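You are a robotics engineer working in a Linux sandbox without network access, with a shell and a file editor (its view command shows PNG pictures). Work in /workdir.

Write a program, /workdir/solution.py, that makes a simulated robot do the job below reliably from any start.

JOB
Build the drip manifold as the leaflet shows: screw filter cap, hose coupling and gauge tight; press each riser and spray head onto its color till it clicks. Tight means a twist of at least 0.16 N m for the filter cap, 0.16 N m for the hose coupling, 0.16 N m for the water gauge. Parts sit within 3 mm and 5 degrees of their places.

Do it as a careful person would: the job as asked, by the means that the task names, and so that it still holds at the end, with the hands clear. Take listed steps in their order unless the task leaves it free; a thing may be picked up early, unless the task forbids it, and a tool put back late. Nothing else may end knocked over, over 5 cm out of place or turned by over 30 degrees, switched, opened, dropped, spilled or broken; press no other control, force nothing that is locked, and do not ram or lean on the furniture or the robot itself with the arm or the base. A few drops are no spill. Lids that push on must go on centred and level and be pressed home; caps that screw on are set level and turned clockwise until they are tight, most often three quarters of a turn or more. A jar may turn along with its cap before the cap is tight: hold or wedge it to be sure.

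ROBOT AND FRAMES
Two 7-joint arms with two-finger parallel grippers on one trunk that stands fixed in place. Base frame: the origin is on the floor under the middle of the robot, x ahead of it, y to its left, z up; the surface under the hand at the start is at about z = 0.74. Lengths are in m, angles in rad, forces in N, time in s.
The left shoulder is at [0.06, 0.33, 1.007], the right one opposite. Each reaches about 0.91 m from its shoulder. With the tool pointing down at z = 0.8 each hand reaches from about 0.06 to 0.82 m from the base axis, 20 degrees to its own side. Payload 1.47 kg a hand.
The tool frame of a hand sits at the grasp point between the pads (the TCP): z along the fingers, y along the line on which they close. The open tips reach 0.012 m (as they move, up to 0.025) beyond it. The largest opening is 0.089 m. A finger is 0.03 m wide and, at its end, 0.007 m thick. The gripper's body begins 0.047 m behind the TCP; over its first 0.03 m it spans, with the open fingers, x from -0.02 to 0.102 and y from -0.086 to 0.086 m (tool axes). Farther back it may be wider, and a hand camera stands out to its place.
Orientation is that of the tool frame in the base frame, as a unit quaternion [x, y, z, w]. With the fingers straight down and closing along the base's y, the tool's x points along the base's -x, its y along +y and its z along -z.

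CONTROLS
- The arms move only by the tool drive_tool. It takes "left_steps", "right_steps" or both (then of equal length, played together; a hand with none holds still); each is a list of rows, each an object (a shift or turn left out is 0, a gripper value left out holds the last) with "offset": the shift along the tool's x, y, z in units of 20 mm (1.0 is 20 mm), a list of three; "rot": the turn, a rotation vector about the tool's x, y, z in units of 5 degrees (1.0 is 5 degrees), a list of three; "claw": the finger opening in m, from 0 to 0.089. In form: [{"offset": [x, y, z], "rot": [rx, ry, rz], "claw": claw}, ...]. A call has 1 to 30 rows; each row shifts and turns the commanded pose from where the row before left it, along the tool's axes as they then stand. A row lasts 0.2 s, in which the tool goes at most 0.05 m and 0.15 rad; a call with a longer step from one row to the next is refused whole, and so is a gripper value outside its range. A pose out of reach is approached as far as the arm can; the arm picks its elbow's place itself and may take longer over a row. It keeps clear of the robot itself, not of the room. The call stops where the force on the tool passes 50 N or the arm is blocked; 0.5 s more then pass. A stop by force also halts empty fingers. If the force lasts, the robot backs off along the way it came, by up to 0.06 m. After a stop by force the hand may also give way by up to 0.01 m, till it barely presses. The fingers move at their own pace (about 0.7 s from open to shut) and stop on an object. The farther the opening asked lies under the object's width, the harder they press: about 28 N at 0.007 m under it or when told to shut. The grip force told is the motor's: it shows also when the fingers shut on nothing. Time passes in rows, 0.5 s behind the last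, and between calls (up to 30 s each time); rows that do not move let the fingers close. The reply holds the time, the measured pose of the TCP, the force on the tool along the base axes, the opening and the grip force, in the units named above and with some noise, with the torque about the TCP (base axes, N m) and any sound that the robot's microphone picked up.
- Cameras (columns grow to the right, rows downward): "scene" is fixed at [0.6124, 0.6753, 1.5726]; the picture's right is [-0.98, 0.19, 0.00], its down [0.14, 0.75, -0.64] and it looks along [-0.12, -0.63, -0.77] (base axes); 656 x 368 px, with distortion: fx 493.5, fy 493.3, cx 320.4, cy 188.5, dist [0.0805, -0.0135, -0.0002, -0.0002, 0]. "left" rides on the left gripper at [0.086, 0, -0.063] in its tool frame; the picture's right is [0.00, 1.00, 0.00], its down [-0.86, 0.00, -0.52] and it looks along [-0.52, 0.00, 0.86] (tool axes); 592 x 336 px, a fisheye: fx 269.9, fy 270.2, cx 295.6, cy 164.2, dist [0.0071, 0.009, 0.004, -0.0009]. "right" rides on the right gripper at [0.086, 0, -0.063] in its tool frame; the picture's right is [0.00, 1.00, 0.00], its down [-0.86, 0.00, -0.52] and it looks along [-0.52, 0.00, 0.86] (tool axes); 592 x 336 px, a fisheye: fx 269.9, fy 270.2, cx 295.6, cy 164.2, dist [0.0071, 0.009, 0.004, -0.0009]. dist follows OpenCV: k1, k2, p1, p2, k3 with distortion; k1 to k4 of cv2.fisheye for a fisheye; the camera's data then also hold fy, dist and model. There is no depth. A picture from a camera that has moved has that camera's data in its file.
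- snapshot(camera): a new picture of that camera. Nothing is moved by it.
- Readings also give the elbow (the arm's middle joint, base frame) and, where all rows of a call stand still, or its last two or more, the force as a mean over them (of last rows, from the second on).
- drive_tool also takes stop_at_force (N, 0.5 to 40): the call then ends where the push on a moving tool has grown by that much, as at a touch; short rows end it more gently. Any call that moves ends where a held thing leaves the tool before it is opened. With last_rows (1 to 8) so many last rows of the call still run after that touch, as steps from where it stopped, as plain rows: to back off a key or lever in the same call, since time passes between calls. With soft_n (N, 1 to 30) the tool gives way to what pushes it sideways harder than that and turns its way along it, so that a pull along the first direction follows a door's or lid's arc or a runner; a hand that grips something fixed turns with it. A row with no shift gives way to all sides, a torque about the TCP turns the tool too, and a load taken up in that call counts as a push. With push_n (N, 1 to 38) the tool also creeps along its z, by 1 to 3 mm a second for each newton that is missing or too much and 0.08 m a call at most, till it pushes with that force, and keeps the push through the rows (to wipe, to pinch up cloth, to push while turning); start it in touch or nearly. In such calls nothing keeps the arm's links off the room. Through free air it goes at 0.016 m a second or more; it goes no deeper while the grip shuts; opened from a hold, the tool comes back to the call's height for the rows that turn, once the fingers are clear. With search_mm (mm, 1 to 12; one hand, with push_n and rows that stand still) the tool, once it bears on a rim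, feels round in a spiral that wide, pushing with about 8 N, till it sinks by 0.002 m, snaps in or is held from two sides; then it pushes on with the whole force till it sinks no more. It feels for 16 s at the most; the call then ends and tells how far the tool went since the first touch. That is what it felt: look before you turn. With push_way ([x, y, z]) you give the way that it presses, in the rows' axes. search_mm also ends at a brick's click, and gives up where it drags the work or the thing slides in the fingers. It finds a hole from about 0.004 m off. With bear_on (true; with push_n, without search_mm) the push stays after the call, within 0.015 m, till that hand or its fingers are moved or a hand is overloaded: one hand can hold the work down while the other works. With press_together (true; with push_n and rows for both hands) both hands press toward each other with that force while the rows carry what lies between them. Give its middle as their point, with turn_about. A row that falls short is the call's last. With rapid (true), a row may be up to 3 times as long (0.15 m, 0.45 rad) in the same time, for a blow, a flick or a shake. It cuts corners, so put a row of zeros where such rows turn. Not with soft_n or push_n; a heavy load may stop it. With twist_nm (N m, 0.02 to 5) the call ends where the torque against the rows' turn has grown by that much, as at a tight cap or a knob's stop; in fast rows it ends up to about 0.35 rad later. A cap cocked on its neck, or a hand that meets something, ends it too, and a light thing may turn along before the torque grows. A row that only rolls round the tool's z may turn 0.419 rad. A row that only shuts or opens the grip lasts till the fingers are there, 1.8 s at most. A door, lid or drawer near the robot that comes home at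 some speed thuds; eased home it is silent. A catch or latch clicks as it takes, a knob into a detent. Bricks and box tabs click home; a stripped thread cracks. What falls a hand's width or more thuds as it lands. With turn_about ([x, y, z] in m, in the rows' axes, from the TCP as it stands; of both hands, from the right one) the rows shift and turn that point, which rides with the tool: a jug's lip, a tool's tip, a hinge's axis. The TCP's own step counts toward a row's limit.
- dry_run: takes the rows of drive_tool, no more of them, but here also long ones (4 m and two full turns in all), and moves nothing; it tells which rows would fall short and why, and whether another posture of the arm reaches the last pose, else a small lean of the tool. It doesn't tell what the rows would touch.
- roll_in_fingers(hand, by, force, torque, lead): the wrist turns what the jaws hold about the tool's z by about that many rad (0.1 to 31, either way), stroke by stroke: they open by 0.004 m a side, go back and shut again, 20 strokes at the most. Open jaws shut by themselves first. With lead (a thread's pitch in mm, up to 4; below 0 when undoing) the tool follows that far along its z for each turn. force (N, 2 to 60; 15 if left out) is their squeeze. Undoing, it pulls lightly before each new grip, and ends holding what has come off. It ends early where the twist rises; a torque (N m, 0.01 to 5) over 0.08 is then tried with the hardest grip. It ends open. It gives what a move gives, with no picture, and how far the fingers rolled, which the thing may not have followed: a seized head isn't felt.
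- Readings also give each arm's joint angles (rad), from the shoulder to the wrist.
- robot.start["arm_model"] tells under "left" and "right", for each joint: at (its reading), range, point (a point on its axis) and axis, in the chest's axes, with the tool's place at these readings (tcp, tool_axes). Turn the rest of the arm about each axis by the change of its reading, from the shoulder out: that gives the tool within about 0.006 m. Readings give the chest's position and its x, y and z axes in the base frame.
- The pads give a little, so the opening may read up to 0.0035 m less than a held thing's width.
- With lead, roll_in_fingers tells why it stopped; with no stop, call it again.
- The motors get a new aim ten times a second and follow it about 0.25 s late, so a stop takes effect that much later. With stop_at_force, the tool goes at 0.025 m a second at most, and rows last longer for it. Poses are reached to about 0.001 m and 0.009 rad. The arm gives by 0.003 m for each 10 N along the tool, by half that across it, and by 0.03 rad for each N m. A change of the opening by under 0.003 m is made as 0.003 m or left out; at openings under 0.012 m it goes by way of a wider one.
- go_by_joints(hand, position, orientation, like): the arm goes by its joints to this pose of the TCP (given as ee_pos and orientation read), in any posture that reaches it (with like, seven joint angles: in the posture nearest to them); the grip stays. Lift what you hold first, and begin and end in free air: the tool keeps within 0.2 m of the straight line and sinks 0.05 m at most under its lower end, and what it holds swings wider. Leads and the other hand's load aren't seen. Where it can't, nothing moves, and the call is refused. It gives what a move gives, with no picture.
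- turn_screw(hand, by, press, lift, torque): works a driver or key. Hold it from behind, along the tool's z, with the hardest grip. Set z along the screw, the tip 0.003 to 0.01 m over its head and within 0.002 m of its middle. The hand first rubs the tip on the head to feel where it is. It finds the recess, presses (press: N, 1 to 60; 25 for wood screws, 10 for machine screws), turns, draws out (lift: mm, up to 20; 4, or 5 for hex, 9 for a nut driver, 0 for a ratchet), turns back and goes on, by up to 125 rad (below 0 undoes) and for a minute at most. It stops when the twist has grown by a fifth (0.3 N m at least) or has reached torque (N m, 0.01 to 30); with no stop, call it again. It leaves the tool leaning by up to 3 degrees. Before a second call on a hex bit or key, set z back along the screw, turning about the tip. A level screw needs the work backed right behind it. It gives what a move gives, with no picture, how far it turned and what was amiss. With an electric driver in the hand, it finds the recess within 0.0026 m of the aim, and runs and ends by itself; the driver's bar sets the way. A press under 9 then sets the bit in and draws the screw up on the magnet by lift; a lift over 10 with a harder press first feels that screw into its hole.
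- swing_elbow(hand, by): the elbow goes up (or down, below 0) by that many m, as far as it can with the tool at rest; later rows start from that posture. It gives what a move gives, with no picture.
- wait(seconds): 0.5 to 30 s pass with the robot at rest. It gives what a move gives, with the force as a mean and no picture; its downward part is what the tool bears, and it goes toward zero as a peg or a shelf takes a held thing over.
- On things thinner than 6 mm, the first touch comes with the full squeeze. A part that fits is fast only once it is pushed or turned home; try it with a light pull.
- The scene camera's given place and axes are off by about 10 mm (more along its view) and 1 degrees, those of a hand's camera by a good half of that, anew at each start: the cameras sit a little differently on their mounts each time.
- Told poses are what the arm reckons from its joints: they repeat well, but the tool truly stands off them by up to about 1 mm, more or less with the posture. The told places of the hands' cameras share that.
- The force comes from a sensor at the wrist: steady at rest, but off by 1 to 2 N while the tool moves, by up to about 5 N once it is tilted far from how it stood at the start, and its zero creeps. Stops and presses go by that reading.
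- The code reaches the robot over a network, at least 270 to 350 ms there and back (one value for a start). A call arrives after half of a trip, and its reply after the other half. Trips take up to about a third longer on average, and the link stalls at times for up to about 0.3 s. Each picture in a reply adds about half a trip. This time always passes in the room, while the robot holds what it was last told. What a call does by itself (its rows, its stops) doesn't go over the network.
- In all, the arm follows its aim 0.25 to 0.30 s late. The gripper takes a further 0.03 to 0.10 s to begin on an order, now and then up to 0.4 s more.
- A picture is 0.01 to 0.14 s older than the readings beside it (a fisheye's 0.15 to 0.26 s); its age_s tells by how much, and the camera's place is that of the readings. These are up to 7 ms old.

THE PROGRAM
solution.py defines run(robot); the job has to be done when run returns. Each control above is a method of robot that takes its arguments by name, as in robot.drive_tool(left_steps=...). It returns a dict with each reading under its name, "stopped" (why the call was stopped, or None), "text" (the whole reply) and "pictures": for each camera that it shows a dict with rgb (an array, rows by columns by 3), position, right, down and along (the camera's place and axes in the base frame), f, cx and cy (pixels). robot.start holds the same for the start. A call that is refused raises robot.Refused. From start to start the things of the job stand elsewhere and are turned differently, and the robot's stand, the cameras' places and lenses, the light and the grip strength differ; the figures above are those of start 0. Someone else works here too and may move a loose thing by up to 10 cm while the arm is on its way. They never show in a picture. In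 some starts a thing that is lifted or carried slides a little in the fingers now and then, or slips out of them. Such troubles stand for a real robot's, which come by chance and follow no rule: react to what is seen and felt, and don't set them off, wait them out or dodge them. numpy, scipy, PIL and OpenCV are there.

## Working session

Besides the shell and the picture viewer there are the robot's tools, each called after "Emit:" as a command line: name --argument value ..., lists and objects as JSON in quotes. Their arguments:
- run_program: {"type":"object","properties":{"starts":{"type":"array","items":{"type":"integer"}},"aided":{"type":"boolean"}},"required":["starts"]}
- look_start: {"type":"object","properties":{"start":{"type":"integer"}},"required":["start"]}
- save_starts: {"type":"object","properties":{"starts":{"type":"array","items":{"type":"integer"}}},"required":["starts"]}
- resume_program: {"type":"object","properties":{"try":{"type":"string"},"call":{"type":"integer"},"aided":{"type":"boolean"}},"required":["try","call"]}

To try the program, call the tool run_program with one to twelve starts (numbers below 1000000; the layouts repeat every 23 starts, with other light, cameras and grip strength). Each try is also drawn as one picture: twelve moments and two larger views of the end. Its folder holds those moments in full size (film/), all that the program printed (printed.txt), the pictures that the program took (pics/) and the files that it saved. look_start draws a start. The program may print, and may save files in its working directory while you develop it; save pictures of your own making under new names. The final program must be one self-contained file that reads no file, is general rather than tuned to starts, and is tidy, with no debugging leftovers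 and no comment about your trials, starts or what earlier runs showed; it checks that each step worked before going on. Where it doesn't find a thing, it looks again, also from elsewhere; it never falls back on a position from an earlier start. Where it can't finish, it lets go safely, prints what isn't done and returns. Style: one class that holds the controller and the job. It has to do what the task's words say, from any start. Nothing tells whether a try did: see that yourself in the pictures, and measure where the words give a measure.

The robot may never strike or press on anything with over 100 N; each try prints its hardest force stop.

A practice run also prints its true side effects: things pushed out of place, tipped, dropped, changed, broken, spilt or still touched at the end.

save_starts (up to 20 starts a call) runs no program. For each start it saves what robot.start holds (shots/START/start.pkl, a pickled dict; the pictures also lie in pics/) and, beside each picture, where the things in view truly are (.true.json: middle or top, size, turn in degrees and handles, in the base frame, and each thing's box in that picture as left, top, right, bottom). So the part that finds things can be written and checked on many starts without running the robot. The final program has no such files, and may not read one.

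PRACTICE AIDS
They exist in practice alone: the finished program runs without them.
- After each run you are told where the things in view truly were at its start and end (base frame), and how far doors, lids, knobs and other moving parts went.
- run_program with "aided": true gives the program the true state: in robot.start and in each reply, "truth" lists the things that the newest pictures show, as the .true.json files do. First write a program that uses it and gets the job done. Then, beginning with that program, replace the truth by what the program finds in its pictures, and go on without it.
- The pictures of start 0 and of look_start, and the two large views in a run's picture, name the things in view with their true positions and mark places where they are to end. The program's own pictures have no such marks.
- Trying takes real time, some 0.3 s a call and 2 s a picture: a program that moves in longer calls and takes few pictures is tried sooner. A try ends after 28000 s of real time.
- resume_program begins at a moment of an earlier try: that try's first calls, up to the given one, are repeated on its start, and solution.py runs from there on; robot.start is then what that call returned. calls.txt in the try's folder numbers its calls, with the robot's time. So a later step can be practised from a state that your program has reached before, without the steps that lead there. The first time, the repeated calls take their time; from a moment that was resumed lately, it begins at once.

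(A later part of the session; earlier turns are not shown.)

```bash
cd /workdir && cat src/d_finding.py src/b2_parts.py
```

```text
# ---------------------------------------------------------------- finding things on the table

SPOT = 2 * CELL
SPOTS = grid(*(corner + SPOT * np.arange(size // 2) for corner, size in zip(MAP_CORNER, MAP_SIZE)), (0,))
SPOTS = SPOTS.reshape(MAP_SIZE[0] // 2, MAP_SIZE[1] // 2, 3)


def best_of(scored):
    return max(scored, key=lambda entry: entry[0])


def read_paints(picture, in_the_way=()):
    """Note at half size how the picture fits each paint, and how far its view is free."""
    pixels = np.dstack(np.meshgrid(*(np.arange(0, size, 2) for size in picture.rgb.shape[1::-1])))
    ways = rays_through(picture, pixels[::2, ::2])
    depth = np.minimum(free_sight(picture, ways.reshape(-1, 3), in_the_way), 9000).reshape(ways.shape[:2])
    depth = cv2.resize(cv2.erode(np.float32(depth), None), pixels.shape[1::-1], interpolation=cv2.INTER_NEAREST)
    picture.depth = depth * in_view(picture, pixels)
    fits = paint_fits(picture.rgb[::2, ::2] * picture.gains)
    picture.fits = np.ascontiguousarray(np.moveaxis(np.uint8(255 * fits), -1, 0))


def sightings(picture, level, paint):
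    """For the spots of a level plane: how well each shows the paint, and how well it is seen."""
    points = np.float32(apply(inverse(picture.camera), SPOTS + level * Z))
    pixels, distance = np.float32(project(picture, points) / 2), length(points)
    seen = cv2.remap(picture.depth, pixels, None, cv2.INTER_NEAREST) > distance
    fit = cv2.remap(picture.fits[PAINT_NUMBER[paint]], pixels, None, cv2.INTER_LINEAR) / 255
    return fit * seen, seen * np.minimum(300 / distance, 1) ** 2


def votes(pictures, level, paint):
    """How well the pictures agree that the paint lies at each spot of a level plane."""
    total, weight = 0, 0.2
    for picture in pictures:
        fit, seen = sightings(picture, level, paint)
        total, weight = total + fit * seen, weight + seen
    return total / weight


def blurred(values, by):
    return cv2.GaussianBlur(np.float32(values), None, by / SPOT)


def best_match(marks, yaws):
    """The pose on the table at which marks, each a map and a place on the thing, add up highest."""
    found = []
    for turned in about(Z, yaws):
        match = sum(np.roll(values, np.rint(-turned[:2, :2] @ place / SPOT).astype(int), (0, 1))
                    for values, place in marks)
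        found.append((match.max(), pose(SPOTS.reshape(-1, 3)[match.argmax()]) @ turned))
    return best_of(found)[1]


def rough_manifold(pictures):
    """The manifold by its coloured tags and rings."""
    marks = [(blurred(votes(pictures, level, colour), 5), (x, y))
             for colour, x in SOCKETS.items() for level, y in ((18, -32), (60, 0))]
    board = blurred(votes(pictures, 18, 'board'), 5) / 4
    marks += [(board, place) for place in grid((-160, -50, 60, 160), (32,))]
    return best_match(marks, np.arange(0, 360, 3))


def calibrate(pictures, manifold):
    """The score and pose of the manifold, fitted together with the way each camera sits on its hand."""
    def placed(numbers):
        return manifold @ pose(numbers[..., :3], numbers[..., 3:4] * Z)

    def mount(numbers, hand):
        own = numbers[..., 4 + 6 * HANDS.index(hand):]
        return pose(own[..., :3], own[..., 3:6])

    numbers, score = align(
        MANIFOLD, pictures, lambda n, picture: inverse(picture.camera @ mount(n, picture.hand)) @ placed(n),
        [8, 8, 0.1, 0.04] + 2 * [3, 3, 4, 0.008, 0.008, 0.008], (9, 5, 3, 2, 2))
    return score, placed(numbers), {hand: mount(numbers, hand) for hand in HANDS}


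def leaflets(pictures, manifold):
    """The shapes of the sheets of paper that lean back behind the line of the manifold."""
    bare = sum(fit * (seen > 0.2) for fit, seen in (sightings(p, 0, 'wood') for p in pictures)) > 0.8
    spots = apply(inverse(manifold), SPOTS)
    paper = ~bare & (blurred(votes(pictures, 0, 'white'), 6) > 0.25) & (np.abs(spots[..., 1] - 95) < 50)
    paper = cv2.morphologyEx(np.uint8(paper), cv2.MORPH_OPEN, np.ones((3, 3))) > 0
    count, labels = cv2.connectedComponents(cv2.dilate(np.uint8(paper), np.ones((9, 9))))
    shape = []
    for sheet in (spots[paper & (labels == k)] for k in range(1, count)):
        (left, front, _), right = np.percentile(sheet, 0.5, axis=0) - SPOT, sheet[:, 0].max() + SPOT
        before = (left < spots[..., 0]) & (spots[..., 0] < right) & (np.abs(spots[..., 1] - front + 60) < 60)
        if len(sheet) * SPOT ** 2 > 3000 and bare[before].mean() > 0.15:
            at = manifold @ pose(front * Y)
            shape += [box((left, 0, 0), (right, 3, 300), at=at @ about(X, -27)),
                      box((left, 135, 0), (right, 200, 268), at=at)]
    return shape


def refit(shape, at, pictures, in_the_way, turn=0.03):
    """The score and pose of a shape that stands on the table near this pose."""
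    def placed(numbers):
        return at @ pose(numbers[..., :3], numbers[..., 3:] * Z)

    numbers, score = align(shape, pictures, lambda n, picture: inverse(picture.camera) @ placed(n),
                           (4, 4, 0.03, turn), (8, 4, 2, 2), in_the_way)
    return score, placed(numbers)


def blocks(pictures, parts, in_the_way):
    """The shapes of the gauge's block, a pale square with a hole, and of the one that holds the risers."""
    pale = votes(pictures, 17, 'pale wood')
    marks = [(pale, place[::way]) for place in grid((-18, -8, 8, 18), (-18, 18)) for way in (1, -1)]
    marks += [(-pale, place[::way]) for place in grid((-12, 12), (-33, 33)) for way in (1, -1)]
    square = best_match(marks + [(-4 * pale, (0, 0))], np.arange(0, 90, 10))
    near = nearest_views(pictures, place_of(square) + 20 * Z, in_the_way)
    shape = moved([GAUGE_BLOCK], best_of(refit([GAUGE_BLOCK], square @ about(Z, yaw), near, in_the_way, 0.2)
                                         for yaw in (0, 30, 60))[1])
    feet = [place_of(part.at) * (1, 1, 0) for part in parts
            if part.at is not None and 'riser' in part.name and part.at[2, 2] > 0.9]
    if len(feet) > 1:
        apart, one, other = best_of((length(other - one), one, other) for one in feet for other in feet)
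        row = pose(one, np.arctan2(*(other - one)[1::-1]) * Z)
        shape.append(box((-24, -24, 0), (apart + 24, 24, 19), at=row))
    return shape


def grown(mask, by):
    """The mask of spots with a border of this width added, or taken off if it is below 0."""
    disc = cv2.getStructuringElement(cv2.MORPH_ELLIPSE, (2 * int(abs(by) / SPOT) + 1,) * 2)
    return (cv2.dilate if by > 0 else cv2.erode)(np.uint8(mask), disc) > 0


def table_and_clutter(pictures, known):
    """Where the table is, and a height map of the things on it that are not known.

    Things with shiny sides mirror the wood; they are told by their bright tops.
    """
    bare = cv2.medianBlur(np.uint8(votes(pictures, 0, 'wood') > 0.3), 3)
    _, labels, figures, _ = cv2.connectedComponentsWithStats(1 - bare)
    small = (figures[:, cv2.CC_STAT_AREA] * SPOT ** 2 < 30000)[labels] & (bare == 0)
    explained = grown(heights_of(known)[::2, ::2] > 0, 20)
    _, labels, figures, _ = cv2.connectedComponentsWithStats(np.uint8(grown((bare > 0) | small | explained, -16)))
    table = grown(labels == 1 + figures[1:, cv2.CC_STAT_AREA].argmax(), 24) & ((bare > 0) | small)
    shiny = grown(grown(grown((votes(pictures, 52, 'white') > 0.5) & table & ~explained, 8), -20), 16)
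    return table, np.kron(np.int16(55) * (small & ~explained | shiny), np.ones((2, 2), np.int16))


def free_places(table, maps, room, near):
    """Some places on the table, close to a point, that have this much room round them."""
    free = cv2.distanceTransform(np.uint8(table & (maps[0][::2, ::2] == 0)), cv2.DIST_L2, 5) * SPOT
    cost = np.where(free > 0.6 * room, length(SPOTS - near) + 15 * np.maximum(room - free, 0), np.inf)
    places = []
    while len(places) < 7 and np.isfinite(cost.min()):
        places.append(SPOTS.reshape(-1, 3)[cost.argmin()])
        cost[length(SPOTS - places[-1]) < 60] = np.inf
    return np.reshape(places, (-1, 3))


def sees(picture, place, in_the_way):
    point = apply(inverse(picture.camera), place[None])
    return (in_view(picture, project(picture, point), 12)
            & (free_sight(picture, unit(point), in_the_way) > length(point)))[0]


def nearest_views(pictures, place, in_the_way):
    """The three pictures that show the place from closest by."""
    showing = [picture for picture in pictures if sees(picture, place, in_the_way)]
    return sorted(showing, key=lambda picture: length(place_of(picture.camera) - place))[:3]


def settle(part, at, pictures, in_the_way, reaches=(5, 3, 2), spread=4.0):
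    """Shift and turn the part on the table till it matches the pictures; its score and pose."""
    middle = apply(at, part.spot * Z[None])[0]
    close = any(length(place_of(picture.camera) - middle) < 200 for picture in pictures)
    stands = abs(at[2, 2]) > 0.9
    piece, paint = part.lying if part.lying and not stands else (part.piece if close else part.from_afar, part.paint)

    def placed(numbers):
        return pose(middle + numbers[..., :3], numbers[..., 3:] * Z) @ pose(-middle) @ at

    numbers, score = align([piece], pictures, lambda n, picture: inverse(picture.camera) @ placed(n),
                           (spread, spread, 1e-3, 0.4), reaches, in_the_way)
    at = placed(numbers)
    score = np.sqrt(score * likeness(piece, paint, at, pictures, in_the_way))
    if part.shading:
        score *= 0.88 + 0.25 * shade_match(part.shading, at, pictures, in_the_way)
    stands_oddly = stands and abs(part.rests[0][2, 2]) < 0.9
    return score * (0.88 if stands_oddly else 1), at


def spins_of(rest, step=45):
    """The rest turned all ways round that look different."""
    return about(Z, np.arange(0, 360, step if abs(rest[2, 2]) < 0.9 else 360)) @ rest


def best_rest(part, score, at, pictures, in_the_way):
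    """The given score and pose, unless the part matches better another way round in the same place."""
    if len(part.rests) > 2:
        under = pose(middle_of(part, at) * (1, 1, 0) + floor_under(part, at) * Z)
        other = best_of(settle(part, turned, pictures, in_the_way, (6, 3, 2))
                        for rest in part.rests for turned in under @ spins_of(rest))
        if other[0] > score + 0.02:
            return other
    return score, at


def confirm(part, at, picture, in_the_way):
    """The best score and pose of the part near this pose."""
    return best_rest(part, *settle(part, at, [picture], in_the_way, (10, 5, 3, 2)), [picture], in_the_way)


def search(part, pictures, in_the_way, allowed, floor=0):
    """The best score and pose of the part on this floor, among the allowed spots where its paint shows."""
    found = []
    for rest, (paint, mark, radius) in zip(raised(part.rests, floor), part.marks):
        across, _, level = apply(rest, mark * Z[None])[0]
        shown = votes(pictures, level, paint)
        peaks = (blurred(shown, 0.5 * radius) - 0.8 * blurred(shown, 1.5 * radius)) * allowed
        tops = np.flatnonzero((peaks == cv2.dilate(peaks, np.ones((7, 7)))) & (peaks > max(0.08, 0.4 * peaks.max())))
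        for top in sorted(tops, key=lambda k: -peaks.flat[k])[:5]:
            spot = SPOTS.reshape(-1, 3)[top]
            near = nearest_views(pictures, spot + level * Z, in_the_way)
            tries = [settle(part, at, near[:1], in_the_way, (5, 3))
                     for at in pose(spot) @ spins_of(pose(-across * X) @ rest)]
            for score, at in sorted(tries, key=lambda entry: -entry[0])[:3]:
                if score > 0.2:
                    score, at = settle(part, at, near, in_the_way, (3, 2, 2))
                    found.append((score * (1 if part.known or paint == part.paint else 0.6), at, near))
    found = [entry for entry in found if allowed[tuple(k // 2 for k in cells_of(middle_of(part, entry[1])))]]
    score, at, near = best_of([(0.0, None, []), *found])
    return best_rest(part, score, at, near, in_the_way) if near else (score, at)


def on_port(part, port, pictures, in_the_way):
    """The best score and pose of the part if it has stayed on its port, where a spray head may have tipped."""
    near = nearest_views(pictures, place_of(port) + (part.rim + 12) * Z, in_the_way)
    poses = [raised(port, part.seat), raised(port, part.home)]
    if 'head' in part.name:
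        yaws, tilts = grid(np.arange(0, 360, 45), (28, 46)).T
        poses += list(raised(port, part.rim) @ about(Z, yaws) @ about(Y, tilts))
    return best_of([(0.0, None), *(settle(part, at, near, in_the_way, (4, 2, 2), 1.0) for at in poses if near)])


def refit_hold(part, hold, picture, ways):
    """The score and hold of the part between the fingers, which may have turned a little and gone about these ways."""
    middle = apply(hold, np.mean(part.span) * Z[None])[0]

    def held(numbers):
        return pose(middle + numbers[..., 1:] @ ways, numbers[..., :1] * Y) @ pose(-middle) @ hold

    numbers, score = align([part.piece], [picture], lambda n, _: inverse(picture.camera) @ picture.tool @ held(n),
                           (0.015, 1, 1, 1), (8, 4, 2, 2))
    hold = held(numbers)
    return np.sqrt(score * likeness(part.piece, part.paint, picture.tool @ hold, [picture])), hold


# ---------------------------------------------------------------- the kit

COLOURS = ('red', 'yellow', 'green', 'blue')
INLET, HOUSING, GAUGE_PORT = -150, -85, -15
SOCKETS = dict(zip(COLOURS, (40, 77, 114, 151)))
RISER_LENGTHS = dict(zip(COLOURS, (66, 81, 96, 111)))
RISER_FOOT = 50
MANIFOLD = [
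    box((-179.6, -44.8, 0), (179.6, 44.8, 18), 'board'),
    lathe((-169, 0, 'grey'), (-169, 15.5, 'grey'), (-134.5, 15.5, 'grey'), (-134.5, 13.5, 'grey'),
          (164.5, 13.5, 'grey'), (164.5, 15.7, 'grey'), (174.5, 15.7, 'grey'), (174.5, 0),
          at=pose(31.4 * Z) @ about(Y, 90)),
    lathe((31, 14, 'grey'), (60, 14, 'grey'), (60, 9.7, 'grey'), (72, 9.7, 'grey'), (72, 0),
          at=pose(INLET * X)),
    lathe((18, 20.9, 'black'), (69, 20.9, 'black'), (69, 16, 'black'), (79.5, 16, 'black'), (79.5, 0),
          at=pose(HOUSING * X)),
    lathe((31, 10.8, 'grey'), (64, 10.8, 'grey'), (64, 0), at=pose(GAUGE_PORT * X)),
    *(box((x - 15.6, -42, 18), (x + 15.6, -22.2, 18.3), colour) for colour, x in SOCKETS.items()),
    *(lathe((31, 10.3, 'grey'), (56.5, 10.3, colour), (61.1, 10.3, colour), (61.1, 6.3, colour),
            (59.9, 6.3, 'grey'), (RISER_FOOT, 6.3, 'grey'), (RISER_FOOT, 0), at=pose(x * X))
      for colour, x in SOCKETS.items()),
]
GAUGE_BLOCK = box((-25, -25, 0), (25, 25, 17), 'pale wood')
SCREEN = lathe((0, 0, 'rust'), (0, 11.5, 'unknown'), (1.7, 12.9, 'rust'), (6.7, 12.9, 'unknown'), (21.2, 12.9, 'rust'),
               (24.8, 12.9, 'unknown'), (39.3, 12.9, 'rust'), (44.3, 12.9, 'unknown'), (46, 11.5, 'rust'), (46, 0))
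FAR_SCREEN = lathe((0, 0, 'orange'), (0, 12.9, 'orange'), (6.3, 12.9, 'unknown'), (39.3, 12.9, 'orange'),
                   (44.3, 12.9, 'orange'), (46, 11.5, 'orange'), (46, 0))
CAP = lathe((0, 0, 'dark'), (0, 21.5, 'dark'), (25.4, 21.5, 'dark'), (28, 19.5, 'dark'), (28, 0))
COUPLING = lathe((0, 0, 'brass'), (0, 15, 'brass'), (14, 15, 'brass'), (14, 12.5, 'brass'),
                 (17, 12.5, 'brass'), (17, 8.7, 'brass'), (28.5, 8.7, 'brass'), (28.5, 7.5, 'brass'),
                 (33, 7.5, 'dark'), (35, 7.5, 'brass'), (40, 7.5, 'brass'), (40, 0))
STEM = (0, 0, 'gold'), (0, 5, 'gold'), (11, 5, 'gold'), (11, 8.4, 'gold'), (18, 8.4, 'steel'), (18, 19, 'unknown')
GAUGE = lathe(*STEM, (20, 21, 'unknown'), (36.5, 21, 'slate'), (37.9, 19.2, 'bright'), (37.9, 1.7, 'dark'), (37.9, 0))
FAR_GAUGE = lathe(*STEM, (20, 21, 'unknown'), (38, 19.8, 'white'), (38, 0))
LYING_GAUGE = lathe(*STEM[:-1], (18, 19, 'steel'), (20, 21, 'steel'), (37, 21, 'steel'), (38, 19.8, 'steel'), (38, 0))


def riser_shape(top, colour):
    return lathe((0, 0, 'unknown'), (0, 3.6, 'unknown'), (2.2, 5.6, 'dark'), (12.2, 5.6, colour),
                 (12.2, 7.9, colour), (13, 8.8, colour), (27.3, 8.8, colour), (28.1, 7.9, colour),
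                 (28.1, 6.25, 'dark'), (top - 8.6, 6.25, 'dark'), (top - 8.6, 4, colour),
                 (top - 1.2, 4, colour), (top, 2.8, colour), (top, 0))


def head_shape(colour, groove):
    return lathe((9, 0, 'dark'), (9, 4, 'dark'), (1.5, 4, colour), (0, 5.5, colour), (0, 8.3, colour),
                 (13.4, 8.3, colour), (14.7, 6.7, groove), (14.7, 2.3, 'dark'), (17.5, 2.3, groove),
                 (20.3, 8, colour), (20.8, 8, colour), (20.8, 0))


def resting(piece, tilt, floor=0.0):
    """The piece's pose when it lies at this tilt with its middle over the origin."""
    lying = about(Y, tilt) @ pose(-piece.middle[:3])
    return raised(lying, floor - apply(lying, convex_bits(piece).reshape(-1, 3))[:, 2].min())


def new_part(name, piece, paint, spot, tilts, floor=0.0, pitch=0.0, pushes=(), from_afar=None, lying=None,
             shading=None, marks=(), **figures):
    """A part of the kit.

    It rests at one of the tilts (upright on this floor) and is found by a paint round a spot of its axis,
    unless marks give another paint, spot and radius for that tilt. It may look like another piece from afar,
    or like another piece and paint when lying. It is gripped over a span of its axis where it has a width,
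    no lower than lowest. It goes onto a port: its foot meets the rim, has gone in once below taken, is set
    down to its seat, and ends at home. On the way it gets pushes: each a force, and the height over the rim
    that the foot has to be under. A spray head stays upright only once it is wedged.
    """
    top, radius = piece.profile.max(0)
    return Record(name=name, piece=piece, paint=paint, spot=spot, top=top, radius=radius, pitch=pitch, pushes=pushes,
                  from_afar=from_afar or piece, lying=lying, shading=shading, **figures,
                  marks=[dict(marks).get(tilt, (paint, spot, radius)) for tilt in tilts],
                  rests=np.array([resting(piece, tilt, 0 if tilt else floor) for tilt in tilts]),
                  state='lost', at=None, known=False)


def kit():
    """The parts, in the leaflet's order."""
    firmly, to_wedge = ((10, 2), (16, -1.5)), ((10, 1), (15, 1), (19, 1))
    parts = [
        new_part('filter screen', SCREEN, 'orange', 45, (0, 90), span=(36, 46), width=25.6, lowest=36.5,
                 port=HOUSING, rim=80, taken=63, seat=46, home=46, pushes=firmly, from_afar=FAR_SCREEN),
        new_part('filter cap', CAP, 'slate', 27, (0, 90), span=(7, 28), width=44, lowest=6,
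                 port=HOUSING, rim=80, taken=80, seat=78, home=70, pitch=2, marks={90: ('dark', 14, 21)}),
        new_part('hose coupling', COUPLING, 'brass', 12, (104, 0, 180), span=(0, 14), width=30, lowest=-7,
                 port=INLET, rim=73, taken=73, seat=71, home=62, pitch=2),
        new_part('water gauge', GAUGE, 'white', 38, (0, 51, 90, 180), span=(21, 38), width=42, lowest=4,
                 port=GAUGE_PORT, rim=64, taken=62, seat=60, home=54, pitch=1.5,
                 from_afar=FAR_GAUGE, lying=(LYING_GAUGE, 'steel'),
                 marks={51: ('steel', 28, 16), 90: ('steel', 28, 16), 180: ('gold', 10, 8)}),
    ]
    near = {colour: 'gold' if colour == 'yellow' else colour for colour in COLOURS}
    for colour, top in RISER_LENGTHS.items():
        parts.append(new_part(colour + ' riser', riser_shape(top, near[colour]), colour, 20,
                              (0, 90 + np.degrees(3.1 / (top - 36))), floor=7,
                              span=(top - 36, top - 9), width=12.5, lowest=30,
                              port=SOCKETS[colour], rim=61.5, taken=56.7, seat=RISER_FOOT + 2, home=RISER_FOOT,
                              pushes=firmly, from_afar=riser_shape(top, colour)))
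    for colour, top in RISER_LENGTHS.items():
        rim = RISER_FOOT + top
        parts.append(new_part(colour + ' spray head', head_shape(near[colour], near[colour]), colour, 10,
                              (90, 0, 180), span=(0, 13), width=16.6, lowest=-30,
                              port=SOCKETS[colour], rim=rim, taken=rim + 1, seat=rim - 3.5, home=rim - 9,
                              pushes=to_wedge, from_afar=head_shape(colour, colour),
                              shading=head_shape(colour, 'dark')))
    return parts


def middle_of(part, at):
    return place_of(at @ pose(part.top / 2 * Z))


def floor_under(part, at):
    return apply(at, convex_bits(part.piece).reshape(-1, 3))[:, 2].min()


def hold_of(part, slant, along, depth):
    """The part's pose in the tool's axes when the point that far along it lies this deep in the fingers."""
    inside = pose((fingertip(part.width) - np.asarray(depth))[..., None] * Z)
    return inside @ about(Y, 180 - slant) @ pose(-np.asarray(along)[..., None] * Z)


def holds_for(part, rest):
    """The best hold at each slant for the part where it rests like this, and the cost of each."""
    tip, (low, high) = fingertip(part.width), part.span
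    lying, floor = abs(rest[2, 2]) < 0.9, floor_under(part, rest)
    choices = grid(np.arange(low - 10, high + 10, 1.0), np.arange(0, 16, 0.5))
    holds, costs = [], []
    for slant in np.outer((-1, 1), np.arange(40, 101, 5)).flat if lying else np.arange(-30, 31, 10):
        trial = hold_of(part, slant, *choices.T)
        line = apply(trial, np.linspace(low, high, 14)[:, None] * Z)
        inside = np.clip(np.minimum(15 - np.abs(line[..., 0]), tip - line[..., 2]) / 5, 0, 1)
        middle = (line * inside[..., None]).sum(1) / (inside.sum(1)[:, None] + 1e-9)
        cost = (4 * (1 - inside.mean(1)) + 0.05 * np.abs(middle[:, 0]) + 0.01 * np.abs(tip - middle[:, 2] - 12)
                + (0 if lying else abs(slant) / 15))
        pads = apply(inverse(trial), grid((-15, 15), (0,), (tip, tip - 30)))
        floors = [apply(rest @ about(Z, spin), pads)[..., 2].min(1) for spin in (0, 180)]
        cost[(pads[..., 2].min(1) < part.lowest) | (np.maximum(*floors) < floor + 1.3)] = np.inf
        cost[line[:, -1, 2] < -20] = np.inf
        if cost.min() < 2.5 or not lying:
            holds.append(trial[cost.argmin()])
            costs.append(cost.min())
    return np.array(holds), np.array(costs)


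def makeshift_holds(part):
    """Widths, holds and costs of pinches that will do for moving a part: across it, or from end to end.

    A part that stands on its head is best taken askew, so that it can be laid on its side.
    """
    across, ends = about(Y, np.arange(0, 360, 15))[:, None], about(X, (-90, 90))[:, None]
    kinds = [(part.width, across, np.linspace(*part.span, 5)[1:-1])]
    if abs(part.at[2, 2]) < 0.3 and part.top < OPEN - 7:
        kinds.append((part.top, ends, [part.top / 2]))
    if 'riser' in part.name:
        kinds.append((2 * part.radius, across, [part.spot]))
    shift, depth = grid((-10, -5, 0, 5, 10), (3, 5, 7, 11)).T
    for width, turns, alongs in kinds:
        inside = pose(np.outer(shift, X) + np.outer(fingertip(width) - depth, Z))
        holds = inside[:, None] @ (turns @ pose(-np.outer(alongs, Z))).reshape(-1, 4, 4)
        askew = 20 * np.abs(holds[..., 2, 2] - 0.7) * (part.at[2, 2] < -0.9)
        yield width, holds.reshape(-1, 4, 4), ((np.abs(shift) / 8 + 6 / depth)[:, None] + askew).ravel()


def turning_hold(part, slant):
    """The deepest hold at this slant that stays above the port, with the axis through the pads."""
    depth, angle = 12, np.radians(slant)
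    return hold_of(part, slant, max(part.span[0] - 1, 1) + depth * np.cos(angle) + 15 * abs(np.sin(angle)), depth)
```

```bash
cd /workdir && cat src/a_geometry.py src/b_shapes.py
```

```text
"""Build the drip manifold with two arms and their hand cameras.

Lengths are in mm, along the robot's base axes, with z = 0 on the table top. Poses are 4 x 4
matrices, often stacked. A part's own z is its axis, starting at the end that goes on first.
"""
from types import SimpleNamespace as Record

import cv2
import numpy as np
from scipy.spatial.transform import Rotation

HANDS = ('left', 'right')
TABLE = np.array([0.0, 0.0, 0.74])
X, Y, Z = np.eye(3)
inverse = np.linalg.inv


# ---------------------------------------------------------------- geometry

def pose(place=(0, 0, 0), turn=(0, 0, 0)):
    """Poses from places and rotation vectors."""
    place, turn = np.broadcast_arrays(np.asarray(place, float), np.asarray(turn, float))
    result = np.tile(np.eye(4), place.shape[:-1] + (1, 1))
    turned = Rotation.from_rotvec(turn.reshape(-1, 3).copy()).as_matrix()
    result[..., :3, :3] = turned.reshape(place.shape + (3,))
    result[..., :3, 3] = place
    return result


def about(axis, degrees):
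    return pose(turn=np.radians(degrees)[..., None] * axis)


def raised(poses, by):
    return pose(np.asarray(by, float)[..., None] * Z) @ poses


def apply(poses, points):
    return points @ np.swapaxes(poses[..., :3, :3], -1, -2) + poses[..., None, :3, 3]


def place_of(poses):
    return poses[..., :3, 3]


def turn_of(poses):
    turns = Rotation.from_matrix(poses[..., :3, :3].reshape(-1, 3, 3)).as_rotvec()
    return turns.reshape(poses.shape[:-2] + (3,))


def length(vectors):
    return np.sqrt(np.einsum('...i,...i', vectors, vectors))


def unit(vectors):
    return vectors / (length(vectors)[..., None] + 1e-12)


def grid(*axes):
    """Every combination of the given values, one in each row."""
    return np.stack(np.meshgrid(*axes, indexing='ij'), -1).reshape(-1, len(axes)).astype(float)


def gap(one, other):
    """The distance between two poses, and the angle between them in degrees."""
    move = inverse(one) @ other
    return length(place_of(move)), np.degrees(length(turn_of(move)))


def stood_on(at, place):
    """The pose moved to the place and set upright by the shortest turn."""
    axis = at[:3, 2]
    return pose(place, unit(np.cross(axis, Z)) * np.arccos(min(axis[2], 1))) @ pose(-place_of(at)) @ at


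def divided(poses, step=45.0, angle=0.135):
    """The same path with its steps cut short enough, each a straight line and an even turn."""
    path = [poses[0]]
    for begin, end in zip(poses, poses[1:]):
        move = inverse(begin) @ end
        shift, turn = place_of(move), turn_of(move)
        count = int(np.ceil(max(length(shift) / step, length(turn) / angle, 1e-6)))
        shares = np.arange(1, count + 1)[:, None] / count
        path.extend(begin @ pose(shares * shift, shares * turn))


def rows_along(path):
    """The rows of drive_tool that lead through these poses."""
    moves = inverse(path[:-1]) @ path[1:]
    return [{'offset': (shift / 20).tolist(), 'rot': (np.degrees(turn) / 5).tolist()}
            for shift, turn in zip(place_of(moves), turn_of(moves))]


# ---------------------------------------------------------------- the arm and its hand

POINTING_DOWN = about(Y, 180)
CAMERA = pose((86, 0, -62.8)) @ about(Y, -31.17) @ about(Z, 90)
OPEN = 89.0


def arm_from(start, hand):
    """The arm's joints as twists, from the model that the robot gives."""
    model = start['arm_model'][hand]
    chest = pose(1000 * (start['chest position'] - TABLE))
    chest[:3, :3] = np.transpose(start['chest axes'])
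    points = apply(chest, 1000 * np.array(model['point']))
    axes = unit(model['axis'] @ chest[:3, :3].T)
    twists = np.zeros((7, 4, 4))
    twists[:, :3, :3] = np.cross(np.eye(3), axes[:, None])
    twists[:, :3, 3] = np.cross(points, axes)
    turn = Rotation.from_matrix(np.transpose(model['tool_axes'])).as_rotvec()
    low, high = np.transpose(model['range'])
    return Record(at=np.array(model['at']), low=low, high=high, points=points, axes=axes,
                  twists=twists, tool=chest @ pose(1000 * np.array(model['tcp']), turn))


def forward(arm, joints):
    """The tool's pose and each joint's point and axis, for every row of joint angles."""
    link, points, axes = np.eye(4), [], []
    for k, twist in enumerate(arm.twists):
        angle = (joints[:, k] - arm.at[k])[:, None, None]
        link = link @ (np.eye(4) + np.sin(angle) * twist + (1 - np.cos(angle)) * (twist @ twist))
        points.append(link[:, :3, :3] @ arm.points[k] + place_of(link))
        axes.append(link[:, :3, :3] @ arm.axes[k])
    return link @ arm.tool, np.stack(points, 1), np.stack(axes, 1)


def backward(arm, goals, seeds, rounds=18):
    """Joint angles near the seeds that reach the goals, and whether they do so with room left."""
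    joints = np.array(np.broadcast_to(seeds, (len(goals), 7)))
    low, high = arm.low + 0.12, arm.high - 0.12
    low[3], low[5], high[3], high[5] = 0.55, 0.2, 2.7, 2.6
    for _ in range(rounds):
        tools, points, axes = forward(arm, joints)
        way = tools[:, :3, 2]
        miss = np.hstack([place_of(goals) - place_of(tools), 200 * (goals[:, :3, 2] - way)])
        effect = np.concatenate([np.cross(axes, place_of(tools)[:, None] - points),
                                 200 * np.cross(axes, way[:, None])], 2)[:, :6]
        pull = np.linalg.solve(np.swapaxes(effect, 1, 2) @ effect + 150 * np.eye(6), miss[..., None])
        step = (effect @ pull)[..., 0]
        step *= np.minimum(1, 0.5 / (np.abs(step).max(1, keepdims=True) + 1e-9))
        joints[:, :6] = np.clip(joints[:, :6] + step, low[:6], high[:6])
    tools = forward(arm, joints)[0]
    across = np.einsum('ni,nij->nj', goals[:, :3, 0], tools[:, :3, :2])
    joints[:, 6] += np.arctan2(across[:, 1], across[:, 0]) * np.sign(arm.axes[6] @ arm.tool[:3, 2])
    return joints, (length(miss) < 1) & (low[6] < joints[:, 6]) & (joints[:, 6] < high[6])


def within_reach(arm, tools, joints, rise):
    """The poses raised, and drawn toward the shoulder where need be; their joints, and whether all are reached."""
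    over, inward = raised(tools, rise), unit((arm.points[0] - place_of(tools)) * (1, 1, 0))
    for _ in range(7):
        joints, reached = backward(arm, over, joints, 6)
        reached |= rise < 2
        if reached.all():
            return over, joints, True
        over = pose(15 * inward * ~reached[:, None]) @ over
    return raised(tools, rise), joints, False


def fingertip(opening):
    """How far the fingertips reach beyond the tool's origin."""
    return np.interp(opening, (0, 16, 30, 45, 60, OPEN), (24.2, 25.3, 25.2, 23.7, 21, 12.6))


def skin(low, high, step):
    """Points over the faces of a box, no farther apart than the step."""
    points = grid(*(np.linspace(a, b, int(np.ceil((b - a) / step)) + 1) for a, b in zip(low, high)))
    return points[((points == low) | (points == high)).any(1)]


def finger_points(opening):
    inner, tip = opening / 2, fingertip(opening)
    finger = np.vstack([skin((-15, inner, tip - 9), (15, inner + 7, tip), 10),
                        skin((-15, inner, -4), (15, inner + 14, tip - 10), 11)])
    return np.vstack([finger, finger * (1, -1, 1), skin((-15, -inner - 18, -35), (15, inner + 18, -14), 11)])


def body_points(opening):
    knuckle = min(opening / 2 + 52, 87)
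    return np.vstack([skin(low, high, 19) for low, high in (
        ((-9, -knuckle, -70), (9, knuckle, -34)), ((-27, -54, -60), (27, 54, -45)),
        ((-33, -55, -160), (33, 55, -70)), ((-58, -19, -118), (-45, 19, -80)),
        ((45, -15, -115), (64, 15, -100)), ((74, -15, -96), (112, 15, -64)))])


def link_points(arm, joints):
    """Middles of balls that cover the wrist and the forearm."""
    tools, points, _ = forward(arm, joints)
    shares = np.linspace(0, 1, 7)[:, None]
    forearm = points[:, None, 3] * shares + points[:, None, 4] * (1 - shares)
    return np.concatenate([apply(tools, grid((0,), (0,), (-185, -245))), forearm], 1)


# ---------------------------------------------------------------- the things of the job

def lathe(*corners, at=np.eye(4)):
    """A turned piece: corners (height, radius, paint of the face that follows) about its z."""
    profile = np.array([corner[:2] for corner in corners], float)
    middle = (profile[:, 0].min() + profile[:, 0].max()) / 2
    return Record(pose=at, profile=profile, paints=[corner[2] for corner in corners[:-1]],
                  middle=np.array([0, 0, middle, 1]), size=length(profile - (middle, 0)).max())


def box(low, high, paint='unknown', at=np.eye(4)):
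    bounds = np.array([low, high], float)
    return Record(pose=at, profile=None, bounds=bounds, paints=[paint],
                  middle=np.append(bounds.mean(0), 1), size=length(bounds[1] - bounds[0]) / 2)


def moved(shape, by):
    return [Record(**{**vars(piece), 'pose': by @ piece.pose}) for piece in shape]


def convex_bits(piece):
    """The corners of convex bodies that make up the piece."""
    if piece.profile is None:
        across, along, up = piece.bounds.T
        levels = np.linspace(*up, int((up[1] - up[0]) / 8) + 2)
        rings = np.array([grid(across, along, (level,)) for level in levels])
    else:
        circle = about(Z, np.arange(0, 360, 22.5))[:, :3, 0]
        rings = piece.profile[:, None, 1:] * circle + piece.profile[:, None, :1] * Z
    return apply(piece.pose, np.concatenate([rings[:-1], rings[1:]], 1))


# ---------------------------------------------------------------- the height map

CELL = 2.0
MAP_CORNER = np.array([100.0, -700.0])
MAP_SIZE = (500, 700)


def cells_of(points):
    cells = np.rint((points[..., :2] - MAP_CORNER) / CELL).astype(int)
    return np.clip(cells[..., 0], 0, MAP_SIZE[0] - 1), np.clip(cells[..., 1], 0, MAP_SIZE[1] - 1)


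def heights_of(shape):
    """The shape seen from above, as the height of its top in every cell of the map."""
    heights = np.zeros(MAP_SIZE, np.int16)
    bits = [bit for piece in shape for bit in convex_bits(piece)]
    for bit in sorted(bits, key=lambda bit: bit[:, 2].max()):
        hull = cv2.convexHull(np.stack(cells_of(bit)[::-1], 1).astype(np.int32))
        cv2.fillConvexPoly(heights, hull, int(round(bit[:, 2].max())))
    return heights


def widened(heights):
    """Copies of the map with everything on it grown by some margins."""
    maps = {0: heights}
    for k in range(1, 41):
        heights = cv2.dilate(heights, cv2.getStructuringElement(
            cv2.MORPH_CROSS if k % 2 else cv2.MORPH_RECT, (3, 3)))
        if k * CELL in (2, 6, 16, 56, 80):
            maps[k * CELL] = heights
    return maps


def intrusion(maps, points, margin, on_table=False):
    """How deep the deepest of each set of points lies within the margin round things."""
    heights = maps[margin][cells_of(points)]
    floor = heights + (margin * (heights > 0) if on_table else margin)
    return np.maximum(floor - points[..., 2], 0).max(-1)


def nearness(maps, points, least, liked, on_table=False):
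    """A cost that grows as points come nearer to things than is liked, and is inf within the least margin."""
    cost = np.minimum(intrusion(maps, points, liked, on_table) / (liked - least), 1.5)
    return np.where(intrusion(maps, points, least, on_table) > 0, np.inf, cost)
```

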